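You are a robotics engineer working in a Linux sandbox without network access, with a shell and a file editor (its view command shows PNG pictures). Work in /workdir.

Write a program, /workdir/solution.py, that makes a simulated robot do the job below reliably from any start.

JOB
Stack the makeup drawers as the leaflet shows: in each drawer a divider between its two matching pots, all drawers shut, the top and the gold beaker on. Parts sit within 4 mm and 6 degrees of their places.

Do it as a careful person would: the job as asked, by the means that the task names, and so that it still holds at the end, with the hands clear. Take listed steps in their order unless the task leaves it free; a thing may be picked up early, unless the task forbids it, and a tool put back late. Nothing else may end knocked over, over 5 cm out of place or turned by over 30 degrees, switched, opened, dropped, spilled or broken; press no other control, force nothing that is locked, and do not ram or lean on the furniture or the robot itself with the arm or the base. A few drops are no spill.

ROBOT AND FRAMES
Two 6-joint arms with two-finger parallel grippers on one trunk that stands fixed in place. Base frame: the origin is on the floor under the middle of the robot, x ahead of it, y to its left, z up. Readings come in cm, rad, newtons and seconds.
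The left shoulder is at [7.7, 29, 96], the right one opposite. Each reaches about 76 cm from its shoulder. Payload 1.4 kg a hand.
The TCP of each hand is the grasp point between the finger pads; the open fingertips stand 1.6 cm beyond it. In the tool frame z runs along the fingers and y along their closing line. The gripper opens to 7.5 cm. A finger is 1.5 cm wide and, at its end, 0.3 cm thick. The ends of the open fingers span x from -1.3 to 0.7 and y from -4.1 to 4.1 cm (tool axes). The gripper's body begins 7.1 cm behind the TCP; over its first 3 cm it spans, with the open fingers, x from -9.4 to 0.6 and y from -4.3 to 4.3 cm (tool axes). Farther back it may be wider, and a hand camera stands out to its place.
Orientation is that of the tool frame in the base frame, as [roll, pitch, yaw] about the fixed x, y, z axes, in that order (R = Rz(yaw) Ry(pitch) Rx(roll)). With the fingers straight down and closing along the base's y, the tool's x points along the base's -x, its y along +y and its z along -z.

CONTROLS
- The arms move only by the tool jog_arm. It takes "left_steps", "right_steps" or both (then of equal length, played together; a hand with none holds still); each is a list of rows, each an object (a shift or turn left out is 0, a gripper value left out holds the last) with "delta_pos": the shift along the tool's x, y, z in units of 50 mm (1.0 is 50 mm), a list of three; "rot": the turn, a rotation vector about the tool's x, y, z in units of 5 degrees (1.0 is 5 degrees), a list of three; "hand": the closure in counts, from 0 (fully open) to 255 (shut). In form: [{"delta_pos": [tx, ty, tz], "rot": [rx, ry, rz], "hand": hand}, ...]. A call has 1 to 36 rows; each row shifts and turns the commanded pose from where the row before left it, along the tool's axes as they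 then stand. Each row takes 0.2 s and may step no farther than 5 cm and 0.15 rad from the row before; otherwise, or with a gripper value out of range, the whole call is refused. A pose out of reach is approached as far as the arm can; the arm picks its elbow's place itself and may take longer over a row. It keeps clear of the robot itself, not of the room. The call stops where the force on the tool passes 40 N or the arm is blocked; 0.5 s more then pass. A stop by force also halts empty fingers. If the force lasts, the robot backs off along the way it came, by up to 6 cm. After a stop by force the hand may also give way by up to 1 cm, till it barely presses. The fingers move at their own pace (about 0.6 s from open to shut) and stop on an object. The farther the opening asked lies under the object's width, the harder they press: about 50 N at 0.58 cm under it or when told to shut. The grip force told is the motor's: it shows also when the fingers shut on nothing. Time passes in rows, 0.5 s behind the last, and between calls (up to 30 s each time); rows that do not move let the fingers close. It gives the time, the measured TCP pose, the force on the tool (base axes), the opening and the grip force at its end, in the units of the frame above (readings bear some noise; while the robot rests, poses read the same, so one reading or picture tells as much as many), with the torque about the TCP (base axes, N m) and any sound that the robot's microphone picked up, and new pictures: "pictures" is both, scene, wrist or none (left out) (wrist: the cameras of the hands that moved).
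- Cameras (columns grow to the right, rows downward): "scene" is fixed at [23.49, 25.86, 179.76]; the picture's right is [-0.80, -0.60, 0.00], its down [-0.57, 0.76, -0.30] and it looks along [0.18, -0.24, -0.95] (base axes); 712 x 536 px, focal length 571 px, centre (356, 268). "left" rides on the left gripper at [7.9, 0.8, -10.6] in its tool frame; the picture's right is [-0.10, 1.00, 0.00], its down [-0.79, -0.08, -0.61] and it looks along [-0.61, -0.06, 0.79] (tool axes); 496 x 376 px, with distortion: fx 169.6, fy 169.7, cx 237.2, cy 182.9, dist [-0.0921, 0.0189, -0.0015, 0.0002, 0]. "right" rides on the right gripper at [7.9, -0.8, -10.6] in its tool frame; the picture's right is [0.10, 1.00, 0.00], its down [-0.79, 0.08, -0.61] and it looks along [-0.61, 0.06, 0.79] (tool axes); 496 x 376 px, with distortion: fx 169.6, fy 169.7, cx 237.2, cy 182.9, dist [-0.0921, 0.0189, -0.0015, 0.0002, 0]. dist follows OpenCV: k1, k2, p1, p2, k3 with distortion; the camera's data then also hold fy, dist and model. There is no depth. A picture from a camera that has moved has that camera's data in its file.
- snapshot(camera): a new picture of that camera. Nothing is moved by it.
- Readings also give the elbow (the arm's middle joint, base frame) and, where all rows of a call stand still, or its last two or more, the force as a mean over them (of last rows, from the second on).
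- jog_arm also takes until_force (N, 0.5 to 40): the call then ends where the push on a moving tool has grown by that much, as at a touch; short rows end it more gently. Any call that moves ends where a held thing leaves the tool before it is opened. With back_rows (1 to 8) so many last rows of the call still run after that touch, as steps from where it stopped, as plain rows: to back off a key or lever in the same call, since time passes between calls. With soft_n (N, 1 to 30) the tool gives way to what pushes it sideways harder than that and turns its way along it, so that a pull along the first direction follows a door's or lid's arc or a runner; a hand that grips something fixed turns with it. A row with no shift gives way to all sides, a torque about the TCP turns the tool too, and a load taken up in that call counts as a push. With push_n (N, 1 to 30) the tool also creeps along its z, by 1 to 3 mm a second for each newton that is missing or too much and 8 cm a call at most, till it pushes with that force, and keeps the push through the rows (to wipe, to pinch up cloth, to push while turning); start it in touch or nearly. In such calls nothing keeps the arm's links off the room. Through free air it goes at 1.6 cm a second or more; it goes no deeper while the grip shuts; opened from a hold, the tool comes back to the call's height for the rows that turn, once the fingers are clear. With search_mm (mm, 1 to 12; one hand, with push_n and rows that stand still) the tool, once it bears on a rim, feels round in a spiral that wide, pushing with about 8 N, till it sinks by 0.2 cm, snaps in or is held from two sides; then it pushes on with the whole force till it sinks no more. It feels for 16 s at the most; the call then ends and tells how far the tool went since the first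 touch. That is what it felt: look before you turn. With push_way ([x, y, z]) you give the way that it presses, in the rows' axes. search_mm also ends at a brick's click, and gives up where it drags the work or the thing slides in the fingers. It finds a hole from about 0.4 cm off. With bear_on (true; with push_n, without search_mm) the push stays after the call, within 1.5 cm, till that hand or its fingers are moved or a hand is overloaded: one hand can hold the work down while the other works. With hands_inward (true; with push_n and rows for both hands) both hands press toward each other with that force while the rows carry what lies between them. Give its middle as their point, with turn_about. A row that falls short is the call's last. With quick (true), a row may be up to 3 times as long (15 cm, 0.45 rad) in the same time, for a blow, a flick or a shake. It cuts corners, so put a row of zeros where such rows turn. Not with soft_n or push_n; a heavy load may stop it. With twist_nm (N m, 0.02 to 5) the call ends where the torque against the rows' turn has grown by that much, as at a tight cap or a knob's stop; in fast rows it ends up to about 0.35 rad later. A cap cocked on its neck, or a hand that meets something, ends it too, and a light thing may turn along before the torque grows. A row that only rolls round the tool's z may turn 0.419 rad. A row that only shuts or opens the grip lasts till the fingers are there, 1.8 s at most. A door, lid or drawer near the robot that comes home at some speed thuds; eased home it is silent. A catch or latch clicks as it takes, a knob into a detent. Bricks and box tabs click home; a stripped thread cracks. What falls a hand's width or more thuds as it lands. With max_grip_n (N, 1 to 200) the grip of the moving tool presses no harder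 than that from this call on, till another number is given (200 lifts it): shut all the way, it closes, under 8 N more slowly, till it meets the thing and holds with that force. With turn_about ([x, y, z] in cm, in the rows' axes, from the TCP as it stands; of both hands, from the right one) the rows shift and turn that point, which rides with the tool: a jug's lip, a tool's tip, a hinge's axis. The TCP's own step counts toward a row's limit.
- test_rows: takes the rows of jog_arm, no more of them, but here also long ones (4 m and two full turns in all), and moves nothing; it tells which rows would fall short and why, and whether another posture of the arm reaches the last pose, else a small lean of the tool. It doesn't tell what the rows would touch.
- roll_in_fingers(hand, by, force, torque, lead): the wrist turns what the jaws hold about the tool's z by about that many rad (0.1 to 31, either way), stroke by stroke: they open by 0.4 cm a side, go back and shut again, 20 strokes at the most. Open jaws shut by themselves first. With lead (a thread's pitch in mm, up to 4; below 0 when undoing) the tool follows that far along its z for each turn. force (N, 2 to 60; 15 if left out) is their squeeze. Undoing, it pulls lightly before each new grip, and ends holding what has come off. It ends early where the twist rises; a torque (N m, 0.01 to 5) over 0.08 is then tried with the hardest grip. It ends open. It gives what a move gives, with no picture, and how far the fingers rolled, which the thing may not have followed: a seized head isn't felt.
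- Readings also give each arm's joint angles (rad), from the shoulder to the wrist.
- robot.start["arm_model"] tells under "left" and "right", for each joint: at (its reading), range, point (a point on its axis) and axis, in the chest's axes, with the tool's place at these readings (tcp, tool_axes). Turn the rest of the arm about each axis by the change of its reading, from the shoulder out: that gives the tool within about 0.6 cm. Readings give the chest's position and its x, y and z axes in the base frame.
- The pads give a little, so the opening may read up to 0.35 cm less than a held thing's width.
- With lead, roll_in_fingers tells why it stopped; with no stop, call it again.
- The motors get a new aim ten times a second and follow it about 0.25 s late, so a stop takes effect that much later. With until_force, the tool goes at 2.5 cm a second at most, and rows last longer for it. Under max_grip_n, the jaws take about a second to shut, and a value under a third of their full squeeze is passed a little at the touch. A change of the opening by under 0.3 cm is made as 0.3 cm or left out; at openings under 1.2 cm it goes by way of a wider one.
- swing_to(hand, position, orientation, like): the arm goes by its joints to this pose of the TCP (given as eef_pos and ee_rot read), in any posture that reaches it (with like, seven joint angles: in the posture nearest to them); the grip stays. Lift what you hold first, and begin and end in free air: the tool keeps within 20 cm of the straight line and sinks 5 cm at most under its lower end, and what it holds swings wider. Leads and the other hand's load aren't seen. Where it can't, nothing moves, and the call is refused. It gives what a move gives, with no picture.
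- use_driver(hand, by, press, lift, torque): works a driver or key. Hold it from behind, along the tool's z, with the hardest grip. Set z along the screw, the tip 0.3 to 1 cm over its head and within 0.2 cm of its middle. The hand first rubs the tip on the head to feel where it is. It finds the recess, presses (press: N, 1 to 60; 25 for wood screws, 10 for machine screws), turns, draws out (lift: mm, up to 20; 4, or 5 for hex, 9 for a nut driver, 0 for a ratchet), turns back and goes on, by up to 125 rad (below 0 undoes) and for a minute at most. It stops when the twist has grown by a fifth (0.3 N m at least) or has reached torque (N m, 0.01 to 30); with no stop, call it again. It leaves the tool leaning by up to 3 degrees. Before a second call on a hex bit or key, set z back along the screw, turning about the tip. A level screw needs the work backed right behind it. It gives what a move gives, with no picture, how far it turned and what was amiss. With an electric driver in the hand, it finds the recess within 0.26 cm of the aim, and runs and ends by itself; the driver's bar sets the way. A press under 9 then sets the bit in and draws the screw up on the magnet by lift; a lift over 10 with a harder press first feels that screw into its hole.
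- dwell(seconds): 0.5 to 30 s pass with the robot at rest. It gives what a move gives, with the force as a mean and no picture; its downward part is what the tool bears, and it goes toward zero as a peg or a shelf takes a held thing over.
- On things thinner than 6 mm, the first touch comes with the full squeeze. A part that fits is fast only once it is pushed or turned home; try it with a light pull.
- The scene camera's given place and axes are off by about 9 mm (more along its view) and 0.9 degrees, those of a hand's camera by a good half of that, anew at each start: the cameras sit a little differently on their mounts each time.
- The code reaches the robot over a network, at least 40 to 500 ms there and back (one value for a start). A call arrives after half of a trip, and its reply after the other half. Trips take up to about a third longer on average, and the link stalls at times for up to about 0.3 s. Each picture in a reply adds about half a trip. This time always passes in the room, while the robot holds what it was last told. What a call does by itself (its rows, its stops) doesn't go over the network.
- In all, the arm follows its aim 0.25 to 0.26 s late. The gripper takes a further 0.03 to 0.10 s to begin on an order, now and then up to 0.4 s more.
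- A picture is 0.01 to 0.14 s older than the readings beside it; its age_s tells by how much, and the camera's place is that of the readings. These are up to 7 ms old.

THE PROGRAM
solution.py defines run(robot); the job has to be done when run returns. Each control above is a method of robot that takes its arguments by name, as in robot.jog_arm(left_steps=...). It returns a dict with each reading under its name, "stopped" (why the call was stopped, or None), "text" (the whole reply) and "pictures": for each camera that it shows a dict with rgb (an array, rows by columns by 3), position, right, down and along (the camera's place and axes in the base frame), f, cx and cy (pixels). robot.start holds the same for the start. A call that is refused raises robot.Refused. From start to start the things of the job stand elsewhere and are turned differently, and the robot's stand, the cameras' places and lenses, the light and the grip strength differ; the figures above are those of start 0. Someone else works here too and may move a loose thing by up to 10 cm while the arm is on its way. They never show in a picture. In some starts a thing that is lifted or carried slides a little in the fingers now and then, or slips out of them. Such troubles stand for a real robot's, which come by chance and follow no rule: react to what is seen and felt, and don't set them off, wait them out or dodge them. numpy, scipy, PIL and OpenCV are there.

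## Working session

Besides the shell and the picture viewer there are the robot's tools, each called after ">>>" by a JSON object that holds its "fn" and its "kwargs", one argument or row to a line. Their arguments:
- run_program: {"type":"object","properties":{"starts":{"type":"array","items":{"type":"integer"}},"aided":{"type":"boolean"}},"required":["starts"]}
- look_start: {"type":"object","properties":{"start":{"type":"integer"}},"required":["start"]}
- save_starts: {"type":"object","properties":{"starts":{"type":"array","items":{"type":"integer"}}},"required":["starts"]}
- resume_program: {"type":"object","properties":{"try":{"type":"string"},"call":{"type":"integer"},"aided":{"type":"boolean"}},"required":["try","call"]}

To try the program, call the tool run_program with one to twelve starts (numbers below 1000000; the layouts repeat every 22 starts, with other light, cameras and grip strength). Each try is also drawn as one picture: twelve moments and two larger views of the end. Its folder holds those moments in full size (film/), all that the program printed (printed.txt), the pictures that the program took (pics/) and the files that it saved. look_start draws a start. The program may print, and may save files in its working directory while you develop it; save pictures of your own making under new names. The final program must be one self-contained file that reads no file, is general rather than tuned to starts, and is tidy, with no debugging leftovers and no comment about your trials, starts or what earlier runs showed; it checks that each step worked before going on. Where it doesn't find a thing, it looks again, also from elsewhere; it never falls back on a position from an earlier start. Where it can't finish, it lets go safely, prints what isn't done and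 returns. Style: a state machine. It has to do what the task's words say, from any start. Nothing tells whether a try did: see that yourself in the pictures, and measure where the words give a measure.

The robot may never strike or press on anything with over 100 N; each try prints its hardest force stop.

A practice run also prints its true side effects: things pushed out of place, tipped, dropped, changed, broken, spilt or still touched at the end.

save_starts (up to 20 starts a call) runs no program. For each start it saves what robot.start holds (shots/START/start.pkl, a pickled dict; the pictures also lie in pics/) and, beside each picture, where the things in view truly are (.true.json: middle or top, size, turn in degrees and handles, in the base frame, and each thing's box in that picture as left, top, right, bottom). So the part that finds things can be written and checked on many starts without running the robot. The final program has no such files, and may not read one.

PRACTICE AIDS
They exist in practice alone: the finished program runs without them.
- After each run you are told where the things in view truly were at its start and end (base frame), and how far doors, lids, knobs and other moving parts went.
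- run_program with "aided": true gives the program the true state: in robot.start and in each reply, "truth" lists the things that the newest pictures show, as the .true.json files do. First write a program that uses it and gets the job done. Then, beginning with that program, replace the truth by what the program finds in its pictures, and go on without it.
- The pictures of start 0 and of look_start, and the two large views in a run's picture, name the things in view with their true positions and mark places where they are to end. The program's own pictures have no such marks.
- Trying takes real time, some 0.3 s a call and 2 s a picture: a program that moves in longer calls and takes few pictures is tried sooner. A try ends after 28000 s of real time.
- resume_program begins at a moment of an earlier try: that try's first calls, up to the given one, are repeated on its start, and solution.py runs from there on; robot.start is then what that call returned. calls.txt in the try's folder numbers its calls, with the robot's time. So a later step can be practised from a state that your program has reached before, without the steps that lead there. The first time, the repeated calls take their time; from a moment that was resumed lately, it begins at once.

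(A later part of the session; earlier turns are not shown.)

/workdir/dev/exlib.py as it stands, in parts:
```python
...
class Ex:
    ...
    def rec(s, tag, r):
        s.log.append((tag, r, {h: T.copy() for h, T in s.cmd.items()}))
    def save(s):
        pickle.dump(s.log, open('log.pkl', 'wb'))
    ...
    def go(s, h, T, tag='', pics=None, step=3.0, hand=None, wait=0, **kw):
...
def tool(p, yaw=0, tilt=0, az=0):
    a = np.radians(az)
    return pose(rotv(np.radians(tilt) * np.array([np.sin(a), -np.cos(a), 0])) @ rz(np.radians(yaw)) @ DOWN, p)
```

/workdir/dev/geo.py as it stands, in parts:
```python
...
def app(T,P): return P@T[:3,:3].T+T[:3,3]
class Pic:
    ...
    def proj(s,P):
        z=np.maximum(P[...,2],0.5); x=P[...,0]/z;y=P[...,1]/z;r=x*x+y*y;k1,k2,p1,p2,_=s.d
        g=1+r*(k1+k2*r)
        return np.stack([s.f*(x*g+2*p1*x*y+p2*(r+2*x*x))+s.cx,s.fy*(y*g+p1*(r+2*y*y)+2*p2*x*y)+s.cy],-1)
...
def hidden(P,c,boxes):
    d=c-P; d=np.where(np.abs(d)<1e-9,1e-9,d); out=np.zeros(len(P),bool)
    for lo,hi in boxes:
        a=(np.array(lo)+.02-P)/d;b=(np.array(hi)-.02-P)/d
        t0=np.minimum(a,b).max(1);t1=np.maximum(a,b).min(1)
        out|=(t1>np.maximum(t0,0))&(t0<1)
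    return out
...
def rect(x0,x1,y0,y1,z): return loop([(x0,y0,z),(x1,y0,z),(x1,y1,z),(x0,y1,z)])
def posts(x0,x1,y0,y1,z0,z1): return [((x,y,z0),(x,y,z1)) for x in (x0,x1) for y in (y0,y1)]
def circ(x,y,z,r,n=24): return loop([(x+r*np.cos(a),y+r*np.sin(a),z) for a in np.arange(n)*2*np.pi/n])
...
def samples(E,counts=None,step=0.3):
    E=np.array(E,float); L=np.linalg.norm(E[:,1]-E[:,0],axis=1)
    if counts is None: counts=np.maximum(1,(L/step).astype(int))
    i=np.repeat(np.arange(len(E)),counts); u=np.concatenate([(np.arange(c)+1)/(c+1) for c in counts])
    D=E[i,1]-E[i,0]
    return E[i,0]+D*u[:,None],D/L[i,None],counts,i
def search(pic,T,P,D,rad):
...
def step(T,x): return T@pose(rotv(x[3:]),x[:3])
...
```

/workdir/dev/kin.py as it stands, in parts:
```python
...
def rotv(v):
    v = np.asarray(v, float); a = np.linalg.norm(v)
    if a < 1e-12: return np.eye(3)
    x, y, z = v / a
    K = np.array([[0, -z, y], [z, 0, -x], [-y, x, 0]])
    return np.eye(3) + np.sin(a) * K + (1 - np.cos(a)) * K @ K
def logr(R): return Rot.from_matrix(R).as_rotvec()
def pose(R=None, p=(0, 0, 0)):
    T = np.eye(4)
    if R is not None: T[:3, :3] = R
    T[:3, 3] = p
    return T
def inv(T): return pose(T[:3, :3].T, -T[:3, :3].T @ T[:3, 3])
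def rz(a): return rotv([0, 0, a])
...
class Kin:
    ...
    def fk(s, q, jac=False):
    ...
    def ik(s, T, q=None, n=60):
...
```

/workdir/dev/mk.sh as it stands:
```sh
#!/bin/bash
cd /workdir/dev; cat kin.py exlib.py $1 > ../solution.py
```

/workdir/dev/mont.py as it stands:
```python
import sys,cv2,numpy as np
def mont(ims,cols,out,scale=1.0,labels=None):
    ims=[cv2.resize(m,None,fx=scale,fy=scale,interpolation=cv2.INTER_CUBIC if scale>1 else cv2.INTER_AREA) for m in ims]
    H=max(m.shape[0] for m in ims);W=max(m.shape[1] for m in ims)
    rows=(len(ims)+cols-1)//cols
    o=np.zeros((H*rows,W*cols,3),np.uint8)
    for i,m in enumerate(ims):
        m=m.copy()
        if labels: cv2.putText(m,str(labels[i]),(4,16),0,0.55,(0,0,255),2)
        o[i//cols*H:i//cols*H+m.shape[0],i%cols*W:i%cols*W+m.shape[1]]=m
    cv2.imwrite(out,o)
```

```bash
cd /workdir/dev; cat >> exlib.py <<'EOF'
def joints(r, h): return np.array(r[h + '_joint angles'])[[0, 1, 3, 4, 5, 6]]
def solve(k, h, T):
    best = None
    az = np.arctan2(T[1, 3] - k.pt[0][1], T[0, 3] - k.pt[0][0]) * k.ax[0][2]
    for roll in (0, -1.5, 1.5):
        q, err = k.ik(T, [az, .6, 1.5, 1., 1.57, roll])
        if best is None or err < best[1]: best = q, err
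        if err < .02: break
    return best
def jgo(e, h, T, tag='', pics=None, hand=None):
    k = e.kin[h]; q0, _ = k.ik(e.cmd[h], joints(e.last, h)); q1, err = solve(k, h, T)
    if err > .1: print('unreachable', tag, T[:3, 3]); return None
    n = 1
    while True:
        Ts = [e.cmd[h]] + [k.fk(q0 + (q1 - q0) * (i + 1) / n) for i in range(n)]
        if all(np.linalg.norm(a[:3, 3] - b[:3, 3]) < 4.5 and np.linalg.norm(logr(a[:3, :3].T @ b[:3, :3])) < .14 for a, b in zip(Ts, Ts[1:])): break
        n += 1
    rows = [e.rows(a, b, 5, .15, hand)[0] for a, b in zip(Ts, Ts[1:-1])]
    while rows:
        e.last = e.robot.jog_arm(**{h + '_steps': rows[:36]}); rows = rows[36:]
    e.cmd[h] = Ts[-2]
    return e.go(h, Ts[-1], tag, pics, step=5, hand=hand, wait=1)
EOF
cat > e2.py <<'EOF'
def run(robot):
    e = Ex(robot)
    rng = np.random.default_rng(1)
    for h, sy in (('left', 1), ('right', -1)):
        jgo(e, h, tool([30, 45 * sy, 99]), 'home')
    e.rec('scene', robot.snapshot(camera='scene'))
    for h, sy in (('left', 1), ('right', -1)):
        n = 0
        while n < 26:
            p = np.array([rng.uniform(32, 60), sy * rng.uniform(-8, 34), rng.uniform(87, 98)])
            az = np.degrees(np.arctan2(p[1] - 30 * sy, p[0] - 6))
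            T = tool(p, az + rng.uniform(-110, 110), rng.choice([0, 0, 15, 30]), az)
            if solve(e.kin[h], h, T)[1] > .05: continue
            jgo(e, h, T, 'cal', 'wrist'); n += 1
            if n % 9 == 0:
                for d in ([1.5, 0, 0], [-1.5, 0, 0], [0, 1.5, 0], [0, -1.5, 0]):
                    e.go(h, pose(None, d) @ T); e.go(h, T, 'back', 'wrist', wait=1)
        jgo(e, h, tool([45, 5 * sy, 88], 0), 'open', 'wrist')
        for hand in (60, 125, 190, 255, 0):
            e.go(h, e.cmd[h], 'hand', 'wrist', hand=hand, wait=4)
        jgo(e, h, tool([30, 45 * sy, 99]), 'home')
    e.save()
EOF
./mk.sh e2.py
```

```text
(no output)
```

>>> {"fn": "run_program", "kwargs": {
  "starts": [1,14,20]
}}

```text
start 1: the program ran to its end; ended at 306 s after 158 calls; force stops 0; side effects: none; picture: runs/005_start1/film.png
truly, at the start (base frame, cm): drawer tower base middle [59.4, -3.7, 78.1], turned -76.0 degrees; makeup drawer middle [50.0, 33.2, 76.6], turned -89.0 degrees; drawer divider middle [55.5, -19.2, 76.7], turned -89.0 degrees; face balm pot middle [39.5, -18.6, 76.1], turned -89.0 degrees; face balm pot middle [46.7, -25.4, 76.1], turned -89.0 degrees; stacking frame middle [63.7, 16.0, 77.5], turned -89.0 degrees; makeup drawer middle [52.8, 16.2, 76.6], turned -81.0 degrees; drawer divider middle [55.6, -23.2, 76.7], turned -89.0 degrees; eye shadow pot middle [39.8, -32.6, 76.1], turned -89.0 degrees; eye shadow pot middle [46.5, -18.4, 76.1], turned -89.0 degrees; stacking frame middle [32.8, 11.3, 77.4], turned 121.0 degrees; makeup drawer middle [38.2, 32.9, 76.6], turned -89.0 degrees; drawer divider middle [55.7, -27.2, 76.7], turned -89.0 degrees; lip balm pot middle [39.7, -25.6, 76.1], turned -89.0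 degrees; lip balm pot middle [46.8, -32.4, 76.1], turned -89.0 degrees; tower top middle [63.3, 33.5, 76.7], turned -89.0 degrees
truly, at the end (base frame, cm): drawer tower base middle [59.4, -3.7, 78.1], turned -76.0 degrees; makeup drawer middle [50.0, 33.2, 76.6], turned -89.0 degrees; drawer divider middle [55.5, -19.2, 76.7], turned -89.0 degrees; face balm pot middle [39.5, -18.6, 76.1], turned -89.0 degrees; face balm pot middle [46.7, -25.4, 76.1], turned -89.0 degrees; stacking frame middle [63.7, 16.0, 77.5], turned -89.0 degrees; makeup drawer middle [52.8, 16.2, 76.6], turned -81.0 degrees; drawer divider middle [55.6, -23.2, 76.7], turned -89.0 degrees; eye shadow pot middle [39.8, -32.6, 76.1], turned -89.0 degrees; eye shadow pot middle [46.5, -18.4, 76.1], turned -89.0 degrees; stacking frame middle [32.8, 11.3, 77.4], turned 121.0 degrees; makeup drawer middle [38.2, 32.9, 76.6], turned -89.0 degrees; drawer divider middle [55.7, -27.2, 76.7], turned -89.0 degrees; lip balm pot middle [39.7, -25.6, 76.1], turned -89.0 degrees; lip balm pot middle [46.8, -32.4, 76.1], turned -89.0 degrees; tower top middle [63.3, 33.5, 76.7], turned -89.0 degrees
 cmd [34.29 -1.09 91.56] err [ 0.15 -0.02 -0.3 ] [-0.56  0.58 -0.14] F [2.7, 1.7, 1.1] w 7.5 None
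 right t 241.5 cmd [32.79 -1.09 91.56] err [ 0.1   0.05 -0.15] [-0.29  0.43 -0.03] F [5.1, 5.2, 1.4] w 7.5 None
back right t 242.6 cmd [34.29 -1.09 91.56] err [0.03 0.26 0.4 ] [ 0.39 -0.35 -0.14] F [1.0, 4.1, 1.1] w 7.5 None
 right t 243.5 cmd [34.29  0.41 91.56] err [ 0.2  -0.02 -0.01] [ 0.21 -0.13 -0.14] F [-4.4, -5.6, -2.2] w 7.5 None
back right t 244.5 cmd [34.29 -1.09 91.56] err [-0.2   0.11 -0.39] [-0.56  0.58 -0.14] F [1.7, 3.4, 0.4] w 7.5 None
 right t 245.4 cmd [34.29 -2.59 91.56] err [-0.05  0.19 -0.17] [-0.27  0.3  -0.2 ] F [4.1, 3.6, 1.0] w 7.5 None
back right t 246.4 cmd [34.29 -1.09 91.56] err [0.1  0.04 0.14] [ 0.39 -0.35 -0.14] F [-3.0, -2.5, -0.9] w 7.5 None
cal right t 250.0 cmd [56.77 -5.3  87.24] err [0.05 0.14 0.13] [ 0.12 -0.04 -0.02] F [2.6, 2.5, 0.8] w 7.5 None
cal right t 255.5 cmd [ 34.6  -32.45  95.29] err [ 0.29  0.   -0.09] [-0.25 -0.16  0.26] F [2.6, 0.2, 0.5] w 7.5 None
cal right t 261.2 cmd [35.7  -8.24 90.73] err [0.13 0.04 0.22] [ 0.14 -0.03 -0.48] F [-0.9, -0.2, 0.2] w 7.5 None
cal right t 268.2 cmd [ 34.3  -30.93  93.85] err [ 0.26  0.08 -0.05] [-0.28 -0.05  0.22] F [2.3, 0.7, 0.9] w 7.5 None
cal right t 273.8 cmd [ 35.17 -11.57  88.01] err [ 0.11 -0.    0.23] [ 0.02  0.09 -0.53] F [0.0, -0.4, 0.3] w 7.5 None
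cal right t 276.6 cmd [ 32.9  -25.91  95.65] err [ 0.09  0.27 -0.07] [ 0.21  0.17 -0.35] F [1.1, 1.4, 1.0] w 7.5 None
cal right t 283.4 cmd [ 50.77 -21.1   88.8 ] err [-0.06  0.07  0.08] [-0.13 -0.2   0.48] F [-4.1, 0.3, -0.1] w 7.5 None
cal right t 288.7 cmd [ 47.61 -12.96  91.67] err [ 0.1  -0.13 -0.39] [-0.13  0.6  -0.59] F [2.5, 2.1, 0.2] w 7.5 None
open right t 291.6 cmd [45. -5. 88.] err [0.58 0.24 0.02] [ 0.38 -1.14 -0.09] F [-4.0, -3.3, -1.5] w 7.5 None
hand right t 293.6 cmd [45. -5. 88.] err [ 0.62  0.26 -0.12] [ 0.49 -1.14 -0.09] F [-5.0, -3.3, -1.0] w 5.7 None
hand right t 295.5 cmd [45. -5. 88.] err [ 0.81  0.36 -0.36] [ 0.6 -1.2 -0.2] F [2.7, 1.3, -0.2] w 3.8 None
hand right t 297.5 cmd [45. -5. 88.] err [ 0.57  0.24 -0.49] [ 0.26 -0.57 -0.2 ] F [0.0, -0.7, -0.7] w 1.9 None
hand right t 299.5 cmd [45. -5. 88.] err [ 0.57  0.25 -0.49] [ 0.2  -0.68 -0.09] F [0.6, 0.6, -1.0] w 0.0 None
hand right t 301.6 cmd [45. -5. 88.] err [ 0.8   0.41 -0.2 ] [ 0.6  -1.37 -0.2 ] F [-0.2, 0.6, -0.2] w 7.5 None
home right t 305.8 cmd [ 30. -45.  99.] err [-0.18  0.42  0.3 ] [-0.49  0.81 -0.2 ] F [-0.5, 1.7, -1.8] w 7.5 None

start 14: the program ran to its end; ended at 291 s after 159 calls; force stops 0; side effects: none; picture: runs/005_start14/film.png
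truly, at the start (base frame, cm): drawer tower base middle [58.8, -1.7, 78.1], turned -102.0 degrees; makeup drawer middle [50.9, 33.1, 76.6], turned -89.0 degrees; drawer divider middle [55.9, -19.3, 76.7], turned -89.0 degrees; face balm pot middle [39.9, -18.5, 76.1], turned -89.0 degrees; face balm pot middle [46.9, -25.4, 76.1], turned -89.0 degrees; stacking frame middle [64.4, 15.8, 77.5], turned -89.0 degrees; makeup drawer middle [51.9, 15.7, 76.6], turned -89.0 degrees; drawer divider middle [55.9, -23.3, 76.7], turned -89.0 degrees; eye shadow pot middle [40.0, -32.5, 76.1], turned -89.0 degrees; eye shadow pot middle [46.9, -18.4, 76.1], turned -89.0 degrees; stacking frame middle [34.8, 12.6, 77.5], turned -88.0 degrees; makeup drawer middle [39.1, 33.0, 76.6], turned -89.0 degrees; drawer divider middle [56.0, -27.3, 76.7], turned -89.0 degrees; lip balm pot middle [38.3, -26.5, 76.1], turned 150.0 degrees; lip balm pot middle [46.9, -33.5, 76.1], turned 24.0 degrees; tower top middle [64.2, 33.3, 76.7], turned -89.0 degrees
truly, at the end (base frame, cm): drawer tower base middle [58.8, -1.7, 78.1], turned -102.0 degrees; makeup drawer middle [50.9, 33.1, 76.6], turned -89.0 degrees; drawer divider middle [55.9, -19.3, 76.7], turned -89.0 degrees; face balm pot middle [39.9, -18.5, 76.1], turned -89.0 degrees; face balm pot middle [46.9, -25.4, 76.1], turned -89.0 degrees; stacking frame middle [64.4, 15.8, 77.5], turned -89.0 degrees; makeup drawer middle [51.9, 15.7, 76.6], turned -89.0 degrees; drawer divider middle [55.9, -23.3, 76.7], turned -89.0 degrees; eye shadow pot middle [40.0, -32.5, 76.1], turned -89.0 degrees; eye shadow pot middle [46.9, -18.4, 76.1], turned -89.0 degrees; stacking frame middle [34.8, 12.6, 77.5], turned -88.0 degrees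; makeup drawer middle [39.1, 33.0, 76.6], turned -89.0 degrees; drawer divider middle [56.0, -27.3, 76.7], turned -89.0 degrees; lip balm pot middle [38.3, -26.5, 76.1], turned 150.0 degrees; lip balm pot middle [46.9, -33.5, 76.1], turned 24.0 degrees; tower top middle [64.2, 33.3, 76.7], turned -89.0 degrees
err [ 0.02 -0.02 -0.31] [-0.56  0.58 -0.25] F [3.2, 2.0, 1.2] w 7.51 None
 right t 229.7 cmd [32.79 -1.09 91.56] err [ 0.03  0.02 -0.1 ] [-0.29  0.43 -0.14] F [4.4, 4.6, 1.9] w 7.51 None
back right t 230.7 cmd [34.29 -1.09 91.56] err [-0.02  0.25  0.21] [ 0.32 -0.26 -0.2 ] F [-2.6, -2.1, -0.8] w 7.51 None
 right t 231.5 cmd [34.29  0.41 91.56] err [ 0.17 -0.06  0.1 ] [ 0.14 -0.04 -0.25] F [-4.6, -5.6, -2.6] w 7.51 None
back right t 232.4 cmd [34.29 -1.09 91.56] err [-0.27  0.15 -0.27] [-0.4   0.56 -0.14] F [2.2, 3.6, 1.3] w 7.51 None
 right t 233.2 cmd [34.29 -2.59 91.56] err [-0.06  0.24 -0.1 ] [-0.29  0.43 -0.31] F [5.3, 4.3, 1.2] w 7.51 None
back right t 234.2 cmd [34.29 -1.09 91.56] err [0.11 0.12 0.24] [ 0.25 -0.17 -0.25] F [-2.7, -2.7, -0.3] w 7.51 None
cal right t 237.5 cmd [56.77 -5.3  87.24] err [ 0.   -0.03  0.38] [ 0.32  0.12 -0.11] F [-0.1, 0.7, 1.0] w 7.51 None
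cal right t 242.7 cmd [ 34.6  -32.45  95.29] err [ 0.2   0.07 -0.13] [-0.06 -0.1   0.09] F [1.1, 0.6, -0.2] w 7.51 None
cal right t 248.3 cmd [35.7  -8.24 90.73] err [ 0.08 -0.12  0.06] [ 0.06  0.13 -0.48] F [-0.9, -0.7, 0.1] w 7.51 None
cal right t 255.1 cmd [ 34.3  -30.93  93.85] err [ 0.15  0.18 -0.1 ] [0.09 0.33 0.11] F [1.6, 0.5, -0.4] w 7.51 None
cal right t 260.5 cmd [ 35.17 -11.57  88.01] err [ 0.01 -0.1   0.27] [ 0.17  0.13 -0.68] F [-0.7, 0.8, 1.0] w 7.51 None
cal right t 263.0 cmd [ 32.9  -25.91  95.65] err [0.13 0.2  0.06] [ 0.07  0.32 -0.24] F [0.2, 2.4, -0.9] w 7.51 None
cal right t 269.6 cmd [ 50.77 -21.1   88.8 ] err [ 0.03  0.09 -0.02] [-0.01 -0.21  0.3 ] F [-4.1, -0.3, -0.5] w 7.51 None
cal right t 274.7 cmd [ 47.61 -12.96  91.67] err [ 0.17 -0.03 -0.35] [-0.12  0.24 -0.64] F [2.6, 2.2, 0.3] w 7.51 None
open right t 277.4 cmd [45. -5. 88.] err [0.25 0.03 0.28] [ 0.32 -0.4  -0.32] F [-3.6, -2.7, -1.5] w 7.51 None
hand right t 279.2 cmd [45. -5. 88.] err [0.21 0.04 0.24] [ 0.09 -0.23 -0.32] F [-4.6, -2.0, -1.3] w 5.71 None
hand right t 281.0 cmd [45. -5. 88.] err [0.31 0.12 0.22] [ 0.32 -0.4  -0.26] F [-3.7, -2.5, -0.8] w 3.8 None
hand right t 282.8 cmd [45. -5. 88.] err [0.37 0.15 0.24] [ 0.32 -0.51 -0.2 ] F [-3.4, -2.1, -0.9] w 1.91 None
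hand right t 284.6 cmd [45. -5. 88.] err [0.24 0.07 0.02] [ 0.03 -0.11 -0.21] F [-2.7, -2.5, -1.0] w 0.0 None
hand right t 286.6 cmd [45. -5. 88.] err [0.44 0.19 0.18] [ 0.43 -0.57 -0.26] F [-2.9, -0.9, -0.8] w 7.45 None
home right t 290.6 cmd [ 30. -45.  99.] err [ 0.07 -0.   -0.13] [-0.43  0.69 -0.26] F [2.1, -0.8, -0.4] w 7.45 None

start 20: the program ran to its end; ended at 313 s after 158 calls; force stops 0; side effects: none; picture: runs/005_start20/film.png
truly, at the start (base frame, cm): drawer tower base middle [60.1, -1.8, 78.1], turned 51.0 degrees; makeup drawer middle [50.4, 35.5, 76.6], turned -90.0 degrees; drawer divider middle [54.8, -17.0, 76.7], turned -90.0 degrees; face balm pot middle [38.8, -16.0, 76.1], turned -90.0 degrees; face balm pot middle [47.6, -24.0, 76.1], turned -104.0 degrees; stacking frame middle [63.7, 18.0, 77.5], turned -90.0 degrees; makeup drawer middle [51.2, 18.0, 76.6], turned -90.0 degrees; drawer divider middle [54.8, -21.0, 76.7], turned -90.0 degrees; eye shadow pot middle [38.8, -30.0, 76.1], turned -90.0 degrees; eye shadow pot middle [45.8, -16.0, 76.1], turned -90.0 degrees; stacking frame middle [38.1, 15.0, 77.5], turned 91.0 degrees; makeup drawer middle [38.6, 35.5, 76.6], turned -90.0 degrees; drawer divider middle [54.8, -25.0, 76.7], turned -90.0 degrees; lip balm pot middle [38.8, -23.0, 76.1], turned -90.0 degrees; lip balm pot middle [45.8, -30.0, 76.1], turned -90.0 degrees; tower top middle [63.7, 35.5, 76.7], turned -90.0 degrees
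truly, at the end (base frame, cm): drawer tower base middle [60.1, -1.8, 78.1], turned 51.0 degrees; makeup drawer middle [50.4, 35.5, 76.6], turned -90.0 degrees; drawer divider middle [54.8, -17.0, 76.7], turned -90.0 degrees; face balm pot middle [38.8, -16.0, 76.1], turned -90.0 degrees; face balm pot middle [47.6, -24.0, 76.1], turned -104.0 degrees; stacking frame middle [63.7, 18.0, 77.5], turned -90.0 degrees; makeup drawer middle [51.2, 18.0, 76.6], turned -90.0 degrees; drawer divider middle [54.8, -21.0, 76.7], turned -90.0 degrees; eye shadow pot middle [38.8, -30.0, 76.1], turned -90.0 degrees; eye shadow pot middle [45.8, -16.0, 76.1], turned -90.0 degrees; stacking frame middle [38.1, 15.0, 77.5], turned 91.0 degrees; makeup drawer middle [38.6, 35.5, 76.6], turned -90.0 degrees; drawer divider middle [54.8, -25.0, 76.7], turned -90.0 degrees; lip balm pot middle [38.8, -23.0, 76.1], turned -90.0 degrees; lip balm pot middle [45.8, -30.0, 76.1], turned -90.0 degrees; tower top middle [63.7, 35.5, 76.7], turned -90.0 degrees
rr [ 0.19 -0.15 -0.32] [-0.35  0.31 -0.2 ] F [4.0, 1.8, 0.6] w 7.5 None
 right t 246.9 cmd [32.79 -1.09 91.56] err [ 0.13 -0.02 -0.17] [-0.29  0.14 -0.02] F [6.2, 5.3, 1.9] w 7.5 None
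back right t 248.0 cmd [34.29 -1.09 91.56] err [-0.1   0.06  0.2 ] [ 0.27 -0.3  -0.14] F [-3.3, -0.9, -1.6] w 7.5 None
 right t 249.0 cmd [34.29  0.41 91.56] err [ 0.18 -0.18  0.09] [ 0.17 -0.16 -0.2 ] F [-5.4, -5.6, -1.6] w 7.5 None
back right t 250.1 cmd [34.29 -1.09 91.56] err [-0.1   0.19 -0.36] [-0.42  0.4  -0.02] F [2.2, 3.2, 0.9] w 7.5 None
 right t 251.0 cmd [34.29 -2.59 91.56] err [-0.05  0.03 -0.11] [-0.32  0.26 -0.25] F [5.1, 6.6, 1.5] w 7.5 None
back right t 252.1 cmd [34.29 -1.09 91.56] err [ 0.2  -0.03  0.29] [ 0.27 -0.3  -0.14] F [-2.5, -2.6, -0.8] w 7.5 None
cal right t 255.8 cmd [56.77 -5.3  87.24] err [0.01 0.07 0.39] [ 0.29 -0.01 -0.36] F [-2.7, -1.9, 1.2] w 7.5 None
cal right t 261.2 cmd [ 34.6  -32.45  95.29] err [ 0.17  0.05 -0.02] [-0.24 -0.24  0.38] F [1.5, 1.1, -0.6] w 7.5 None
cal right t 267.1 cmd [35.7  -8.24 90.73] err [ 0.12 -0.07  0.09] [-0.1   0.18 -0.48] F [-1.2, -1.9, 1.1] w 7.5 None
cal right t 274.2 cmd [ 34.3  -30.93  93.85] err [ 0.07  0.04 -0.06] [-0.13  0.2  -0.01] F [1.3, 1.1, 0.3] w 7.5 None
cal right t 280.0 cmd [ 35.17 -11.57  88.01] err [ 0.04 -0.14  0.14] [-0.08  0.27 -0.56] F [-0.8, -1.6, -0.6] w 7.5 None
cal right t 282.9 cmd [ 32.9  -25.91  95.65] err [ 0.14  0.25 -0.01] [ 0.06  0.02 -0.18] F [-0.8, -0.6, -2.1] w 7.5 None
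cal right t 289.8 cmd [ 50.77 -21.1   88.8 ] err [-0.02  0.    0.21] [-0.06 -0.09  0.25] F [-2.9, 0.8, -0.5] w 7.5 None
cal right t 295.1 cmd [ 47.61 -12.96  91.67] err [-0.03 -0.18 -0.43] [-0.22  0.9  -0.45] F [1.7, -0.2, -0.7] w 7.5 None
open right t 298.3 cmd [45. -5. 88.] err [ 0.22 -0.15  0.17] [ 0.03  0.   -0.09] F [-1.3, -0.8, 0.4] w 7.5 None
hand right t 300.3 cmd [45. -5. 88.] err [ 0.13 -0.18 -0.15] [-0.09  0.12  0.02] F [-1.9, -1.2, -1.0] w 5.7 None
hand right t 302.3 cmd [45. -5. 88.] err [ 0.22 -0.11  0.04] [0.03 0.   0.02] F [0.6, -0.2, 1.8] w 3.8 None
hand right t 304.2 cmd [45. -5. 88.] err [ 0.14 -0.16 -0.21] [-0.09  0.23 -0.03] F [1.9, -0.2, 0.5] w 1.9 None
hand right t 306.6 cmd [45. -5. 88.] err [ 0.13 -0.16 -0.04] [-0.09  0.23 -0.03] F [-1.8, -0.9, -0.4] w 0.0 None
hand right t 308.7 cmd [45. -5. 88.] err [ 0.18 -0.13  0.12] [-0.09  0.12 -0.03] F [-2.5, -2.0, 0.4] w 7.45 None
home right t 313.0 cmd [ 30. -45.  99.] err [ 0.03 -0.    0.07] [-0.66  0.52 -0.32] F [2.1, -1.1, 0.7] w 7.45 None
```

```bash
cd /workdir
cd dev; cat > v.py <<'EOF'
import pickle,sys
from geo import *
from mont import *
L=pickle.load(open('../runs/005_start14/log.pkl','rb'))
ims=[list(r['pictures'].values())[0]['rgb'][130:376,110:380,::-1] for t,r,c in L if t in('open','hand')]
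g=lambda m:(255*(m/255.)**.6).astype(np.uint8)
mont([g(ims[i]) for i in (0,2,4,6,8,10)],3,'../tmp/a.png',2.2)
EOF
python3 v.py
```

```text
(no output)
```

View /workdir/tmp/a.png

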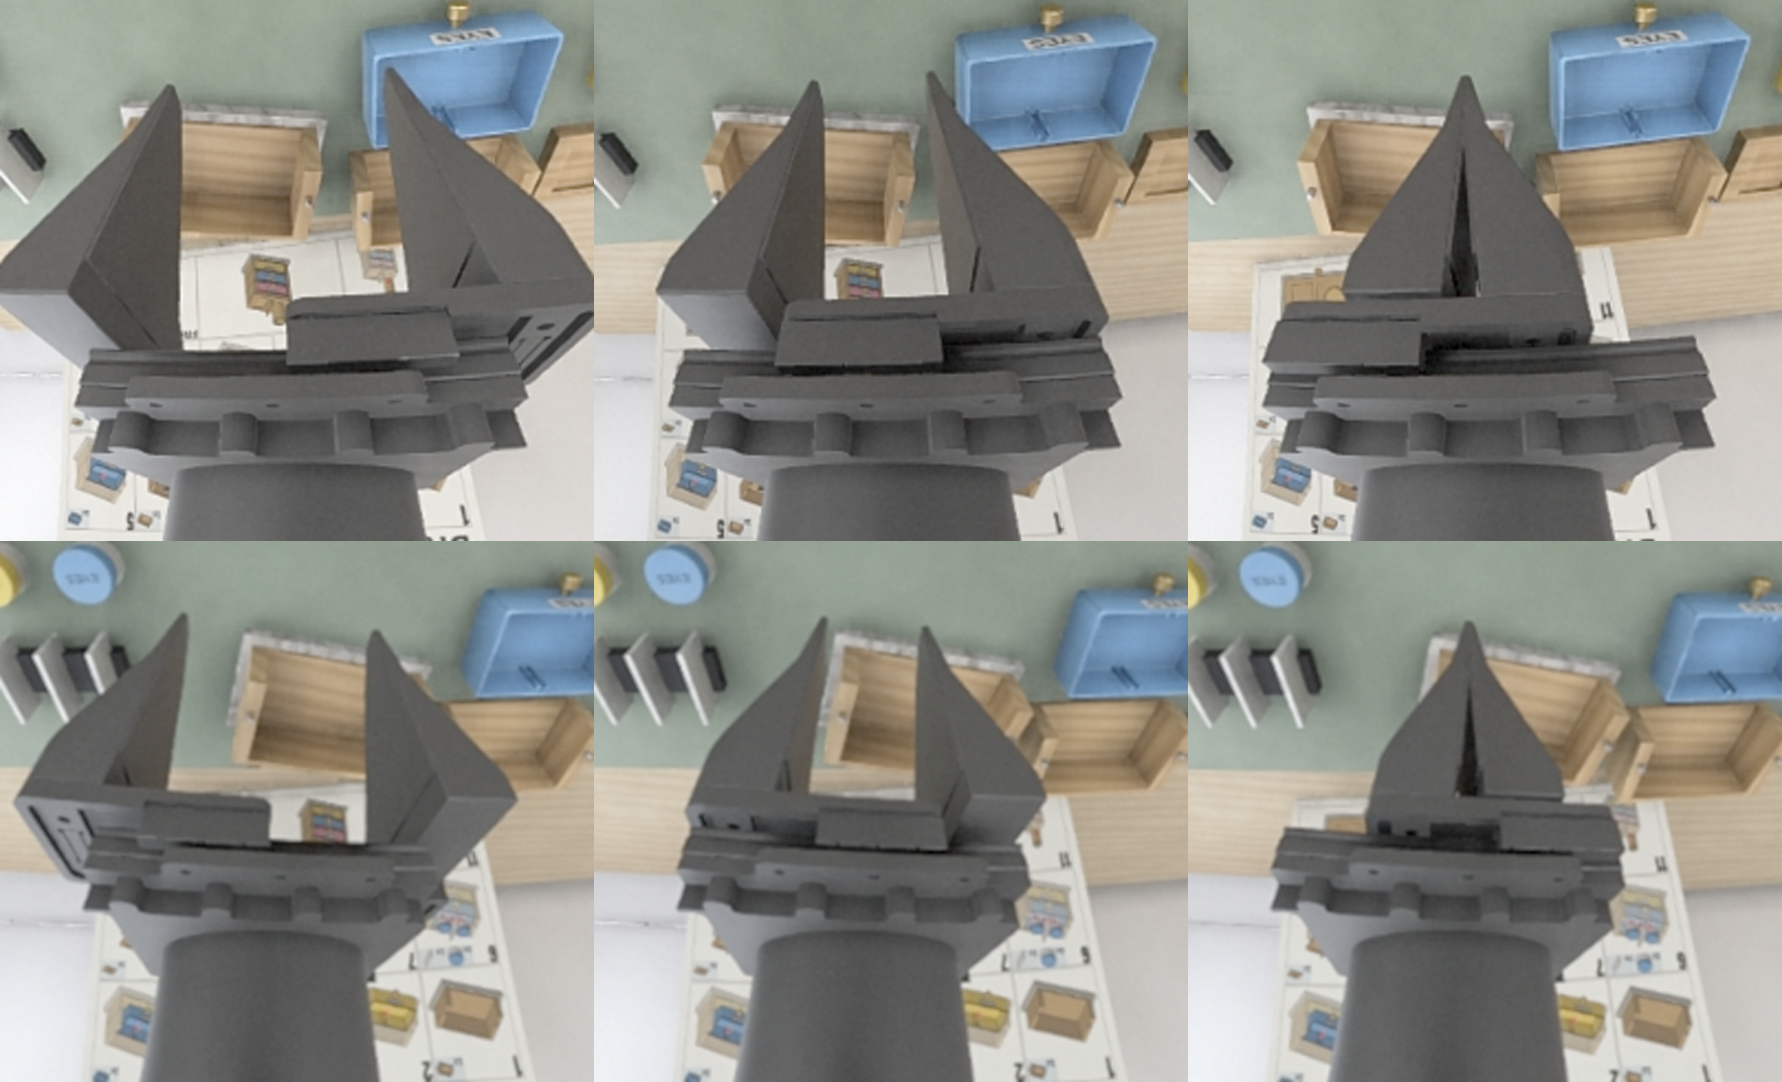

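```bash
cd /workdir/dev; cat >> geo.py <<'EOF'

def pot(g): return circ(0,0,g['h'],g['r'],16),[((-1.3,-1.3,0),(1.3,1.3,g['h']))]
def divider(g): return rect(-.2,.2,-3.55,3.55,3.1)+posts(-.2,.2,-3.55,3.55,0,3.1),[((-.2,-3.55,0),(.2,3.55,3.1))]
def edge_maps(pic,sigmas):
    L=np.log(cv2.GaussianBlur(pic.img,(0,0),.8)+12);m=L.mean(2,keepdims=True);L=m*.58+(L-m)*1.5
    gx=cv2.Sobel(L,cv2.CV_32F,1,0)/8;gy=cv2.Sobel(L,cv2.CV_32F,0,1)/8
    a,b,c=(gx*gx).sum(2),(gx*gy).sum(2),(gy*gy).sum(2)
    mag=((a-c)**2+4*b*b)**.25;ph=.5*np.arctan2(2*b,a-c)
    v,u=np.indices(mag.shape,dtype=np.float32);du,dv=np.cos(ph),np.sin(ph)
    ridge=(mag>=cv2.remap(mag,u+du,v+dv,1))&(mag>=cv2.remap(mag,u-du,v-dv,1))
    s=mag**2/(mag**2+.04**2)*ridge
    base=[s*np.cos(ph-k*np.pi/12)**16 for k in range(12)]
    out=[]
    for sg in sigmas:
        r=max(1,int(sg));K=cv2.getStructuringElement(cv2.MORPH_ELLIPSE,(2*r+1,2*r+1))
        M=np.array([cv2.GaussianBlur(cv2.dilate(e.astype(np.float32),K),(0,0),sg*.6) for e in base])
        out.append(M-.6*M.mean(0))
    return out
def rots(w): return Rot.from_rotvec(w).as_matrix()
def anneal(pic,P,D,sig,rng,n=(6000,2500,1500,1000),sigmas=(6,4,2.5,1.3),pivot=None):
    """P, D in camera frame; returns candidate corrections"""
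    maps=edge_maps(pic,sigmas);H,W=pic.rgb.shape[:2]
    a=pic.proj(P);t=pic.proj(P+D*.05)-a;k=np.round((np.arctan2(t[:,1],t[:,0])+np.pi/2)/np.pi*12).astype(int)%12
    J=np.stack([(pic.proj(app(pose(rotv(e[3:]),e[:3]),P))-a).ravel()/1e-3*sig[i] for i,e in enumerate(np.eye(6)*1e-3)],1)
    A=J.T@J/len(P);X=rng.normal(size=(n[0],6));P=P.astype(np.float32)
    for st,M in enumerate(maps):
        for rep in range(2):
            x=X*sig;Q=np.einsum('nij,pj->npi',rots(x[:,3:]).astype(np.float32),P,optimize=True)+x[:,None,:3].astype(np.float32)
            q=pic.proj(Q);u=np.clip(q[...,0]+.5,0,W-1).astype(int);v=np.clip(q[...,1]+.5,0,H-1).astype(int)
            sc=M[k[None],v,u].mean(1)-.003*(X**2).sum(1)
            o=np.argsort(-sc)[:40];E=X[o]
            C=np.linalg.cholesky(np.linalg.inv(A/(sigmas[st]*.35)**2+np.eye(6)*4))
            X=np.vstack([E,E[rng.integers(0,40,n[st])]+rng.normal(size=(n[st],6))@C.T])
    x=E[0]*sig
    return pose(rotv(x[3:]),x[:3]),sc[o[0]]
def grip_mask(pic):
    im=cv2.GaussianBlur(pic.img,(0,0),1);m=((im.max(2)<95)&(im.max(2)-im.min(2)<15)).astype(np.uint8)
    m=cv2.morphologyEx(m,cv2.MORPH_OPEN,np.ones((3,3)));n,l=cv2.connectedComponents(m)
    return cv2.dilate((l==l[350,245]).astype(np.uint8),np.ones((7,7)))>0
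def scene_samples(pic,Tc,items,mask,step=.4):
    """Tc world->cam pose of the camera in world; returns per-item visible sample indices"""
    out=[];H,W=mask.shape
    for T,(E,B),cnt in items:
        P,D,_,_=samples(E,cnt);Pw=app(T,P);v=np.ones(len(P),bool)
        Pc=app(inv(Tc),Pw);a=pic.proj(Pc)
        v=(Pc[:,2]>4)&(np.linalg.norm(Pc,axis=1)<38)&(a[:,0]>6)&(a[:,0]<W-6)&(a[:,1]>6)&(a[:,1]<H-6)
        v[v]=~mask[a[v,1].astype(int),a[v,0].astype(int)]
        if v.any():
            for T2,(_,B2),_c in items:
                if np.linalg.norm(T2[:3,3]-T[:3,3])<22: v&=~hidden(app(inv(T2),Pw),app(inv(T2),Tc[:3,3]),B2)
        out.append((np.flatnonzero(v),P,D))
    return out
EOF
cat > cal1.py <<'EOF'
import pickle,json,sys
from geo import *
from mont import *
np.set_printoptions(precision=2,suppress=True,linewidth=200)
_,G=pickle.load(open('../tmp/m2.pkl','rb'))
G['top'].update(H=3.8);G['base'].update(p=1.2);G['pot']=dict(h=2.7,r=1.9);G['divider']={}
F=dict(drawer=drawer,frame=frame,base=base,top=top,pot=pot,divider=divider)
def world(st):
    d={}
    for c in ['scene','left','right']:
        for t in json.load(open(f'../shots/{st}/pics/000_{c}.true.json'))['things']: d[(t['name'],tuple(t['centre']))]=t
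    out=[]
    for (n,c),t in sorted(d.items()):
        k=n.split()[-1]
        if t['tilt']>1: continue
        out.append((k,pose(rz(np.radians(t['yaw'])),[c[0],c[1],75.2 if k=='divider' else 74.8])@pose(None,[0,(9.4-G['drawer']['d'])/2 if k=='drawer' else 0,0])))
    return out
def refine(pic,Tc,items,mask,rads=(4,3,2,2)):
    for rad in rads:
        S=scene_samples(pic,Tc,items,mask)
        P=np.vstack([app(T,p[v]) for (v,p,d),(T,_,_) in zip(S,items)]);D=np.vstack([d[v]@T[:3,:3].T for (v,p,d),(T,_,_) in zip(S,items)])
        q,n,ok,m=search(pic,inv(Tc),P,D,rad);w=np.minimum(m/25,1)*ok
        f=lambda x:((pic.proj(app(inv(step(Tc,x)),P))-q)*n).sum(1)
        r=least_squares(lambda x:f(x)*w,np.zeros(6),loss='cauchy',f_scale=rad*.25,x_scale=[1,1,1,.05,.05,.05],max_nfev=10)
        res=f(r.x);Tc=step(Tc,r.x)
    return Tc,((np.abs(res)<.8)&ok).mean(),len(P)
if __name__=='__main__':
  st=int(sys.argv[1]);L=pickle.load(open(f'../runs/005_start{st}/log.pkl','rb'));Wd=world(st)
  items=[(T,F[k](G[k]),samples(F[k](G[k])[0],step=.4)[2]) for k,T in Wd]
  rng=np.random.default_rng(0);out=[];prev={}
  for i,(tag,r,c) in enumerate(L):
    if tag not in('cal','back','open','hand'): continue
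    h,p=list(r['pictures'].items())[0];pic=Pic(p);mask=grip_mask(pic);cands=[]
    for E0 in [np.eye(4)]+([prev[h]] if h in prev else []):
        Tc=pic.T@E0;S=scene_samples(pic,Tc,items,mask)
        P=np.vstack([app(inv(Tc)@T,p[v]) for (v,p,d),(T,_,_) in zip(S,items)]);D=np.vstack([d[v]@(inv(Tc)@T)[:3,:3].T for (v,p,d),(T,_,_) in zip(S,items)])
        if len(P)<120: continue
        j=rng.permutation(len(P))[:160]
        X,sc=anneal(pic,P[j],D[j],np.array([.9,.9,.9,.05,.05,.04]),rng)
        cands.append(refine(pic,Tc@inv(X),items,mask))
    if not cands: continue
    Tc,q,n=max(cands,key=lambda a:a[1]);E=inv(pic.T)@Tc
    if q>.55: prev[h]=E
    out.append((i,h,Tc,q,n))
    if st==1 and tag=='cal':print(i,h[0],round(q,2),n,E[:3,3],np.degrees(logr(E[:3,:3])))
  print(st,np.array([o[3] for o in out]))
  pickle.dump(out,open(f'../tmp/cal{st}.pkl','wb'))
EOF
export OMP_NUM_THREADS=1; (python3 cal1.py 14 > ../tmp/o14; python3 cal1.py 20 > ../tmp/o20) & time python3 cal1.py 1; wait; cat ../tmp/o14 ../tmp/o20
```

```text
4 l 0.71 1097 [ 0.57  1.23 -1.92] [ 0.3  -2.25 -2.54]
5 l 0.85 958 [-0.14 -0.24 -1.8 ] [-3.47  0.83 -0.16]
6 l 0.8 505 [-0.88  1.04 -1.41] [-0.86  3.09  1.26]
7 l 0.85 603 [-1.01  1.23 -1.93] [-2.36  2.55  0.86]
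8 l 0.83 295 [-0.99  0.94 -1.25] [-1.57  3.46  1.79]
9 l 0.78 1237 [ 0.69  0.63 -2.13] [-0.39 -2.45 -2.42]
10 l 0.84 277 [-0.37  1.83 -1.83] [1.3  3.64 1.93]
11 l 0.74 1292 [ 0.45  0.1  -2.51] [-1.9  -2.36 -1.98]
12 l 0.79 708 [-0.71  1.97 -1.9 ] [0.83 3.78 1.78]
21 l 0.77 1082 [ 0.33  0.71 -2.53] [-1.82 -2.21 -2.01]
23 l 0.77 749 [-0.92 -0.08 -2.47] [-3.86 -0.26 -0.55]
24 l 0.74 1101 [-0.94  0.93 -2.09] [-0.99  3.68  1.99]
25 l 0.82 1097 [-0.24  0.16 -2.11] [-2.96  1.07  0.34]
26 l 0.74 830 [ 0.5   0.42 -2.01] [-1.64 -1.88 -2.23]
27 l 0.76 737 [-0.48  2.61 -1.71] [3.49 3.61 2.17]
28 l 0.79 1195 [ 0.68 -0.16 -2.16] [-1.54 -2.21 -2.26]
29 l 0.78 701 [-0.89  2.49 -2.13] [2.28 4.3  2.59]
38 l 0.81 789 [-0.38 -0.34 -1.81] [-3.52  0.21 -0.23]
39 l 0.81 700 [-1.34  1.03 -1.96] [-2.36  3.33  1.77]
40 l 0.86 298 [-1.33  1.26 -1.24] [-1.6   3.41  1.97]
41 l 0.72 1124 [ 0.77  0.26 -1.74] [-1.94 -2.07 -1.93]
42 l 0.86 280 [-0.61  2.04 -1.74] [0.64 3.88 2.05]
43 l 0.76 1178 [ 0.39  0.51 -2.76] [-2.63 -1.95 -1.81]
44 l 0.84 592 [-0.31  0.48 -2.16] [-2.08  2.57  1.04]
45 l 0.91 439 [-0.67  2.81 -2.48] [-0.43  5.73  3.74]
53 r 0.86 314 [ 0.07 -0.26 -0.07] [0.19 0.67 3.09]
54 r 0.86 700 [0.2  0.42 0.16] [ 1.66 -1.59  0.55]
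55 r 0.91 333 [-0.13  0.54  0.13] [ 2.55 -1.7   0.96]
57 r 0.98 132 [-0.05  0.05 -0.03] [0.54 0.75 2.6 ]
58 r 0.8 525 [ 0.18 -0.01  0.04] [ 2.14 -1.72  0.71]
59 r 0.79 194 [-0.62  0.13 -0.14] [ 2.9  -1.07  1.06]
60 r 0.8 199 [-0.69  0.12  0.08] [ 2.27 -1.81  0.25]
61 r 0.84 299 [ 0.03 -0.2   0.  ] [2.02 0.11 2.05]
70 r 0.86 395 [ 0.23 -0.4   0.45] [ 0.07 -2.44  0.13]
71 r 0.79 355 [-0.03 -0.17 -0.09] [ 2.2 -0.3  1.8]
72 r 0.88 147 [-0.04 -1.15 -0.56] [ 1.61 -1.16  0.13]
73 r 0.73 379 [ 0.05 -0.6  -0.32] [0.43 1.22 2.86]
74 r 0.61 193 [0.04 1.87 1.03] [ 2.79 -2.77  4.07]
75 r 0.81 901 [-0.03  0.2   0.39] [ 1.63 -2.54 -0.12]
76 r 0.88 410 [ 0.69 -0.21  0.31] [-0.53 -2.35  0.14]
77 r 0.83 456 [0.   0.5  0.01] [ 2.05 -1.6   0.84]
78 r 0.8 204 [-0.89  0.51 -0.13] [ 2.73 -1.16  1.26]
87 r 0.72 637 [-0.08 -0.73 -0.04] [1.33 1.56 2.48]
88 r 0.67 149 [ 0.33  0.29 -0.03] [ 1.83 -1.07  0.71]
89 r 0.79 318 [ 0.37 -0.67 -0.23] [1.86 0.22 2.52]
90 r 0.75 261 [ 0.51 -0.09 -0.06] [ 0.7  -2.14  0.12]
91 r 0.8 393 [-0.54 -0.16 -0.31] [ 2.78 -0.21  1.78]
92 r 0.86 196 [-0.21 -0.51 -0.07] [0.36 1.48 2.7 ]
93 r 0.94 334 [ 0.52 -0.03  0.16] [-0.22 -2.25 -0.09]
94 r 0.78 597 [-0.55  0.08 -0.19] [ 2.65 -0.32  1.88]
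1 [0.71 0.85 0.8  0.85 0.83 0.78 0.84 0.74 0.79 0.83 0.81 0.8  0.84 0.77 0.77 0.74 0.82 0.74 0.76 0.79 0.78 0.77 0.78 0.76 0.78 0.81 0.81 0.86 0.72 0.86 0.76 0.84 0.91 0.83 0.79 0.8  0.8  0.82 0.82
 0.86 0.86 0.91 0.98 0.8  0.79 0.8  0.84 0.84 0.87 0.86 0.83 0.86 0.79 0.88 0.73 0.61 0.81 0.88 0.83 0.8  0.84 0.89 0.83 0.84 0.72 0.67 0.79 0.75 0.8  0.86 0.94 0.78 0.8  0.81 0.81 0.81 0.81 0.81]
14 [0.71 0.8  0.85 0.83 0.78 0.81 0.74 0.75 0.79 0.79 0.8  0.76 0.8  0.75 0.92 0.83 0.81 0.82 0.82 0.7  0.81 0.73 0.74 0.72 0.73 0.72 0.79 0.8  0.85 0.81 0.78 0.77 0.89 0.81 0.77 0.79 0.79 0.76 0.77
 0.79 0.84 0.81 0.88 0.9  0.99 0.78 0.83 0.89 0.85 0.84 0.84 0.83 0.86 0.84 0.8  0.86 0.76 0.82 0.83 0.88 0.77 0.87 0.89 0.91 0.89 0.93 0.83 0.83 0.81 0.75 0.78 0.8  0.88 0.72 0.8  0.8  0.76 0.83
 0.79 0.78]
20 [0.6  0.85 0.93 0.82 0.84 0.77 0.85 0.82 0.8  0.71 0.84 0.78 0.74 0.74 0.95 0.84 0.8  0.76 0.69 0.67 0.83 0.76 0.76 0.78 0.82 0.81 0.81 0.71 0.84 0.73 0.87 0.76 0.84 0.75 0.74 0.71 0.71 0.71 0.72
 0.75 0.84 0.87 0.76 0.75 0.84 0.86 0.86 0.85 0.85 0.88 0.85 0.78 0.83 0.94 0.84 0.92 0.81 0.89 0.9  0.88 0.85 0.93 0.82 0.93 0.81 0.75 0.86 0.68 0.77 0.7  0.97 0.77 0.85 0.82 0.84 0.87 0.81 0.86]
real	0m58.238s
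user	0m53.737s
sys	0m3.811s
```

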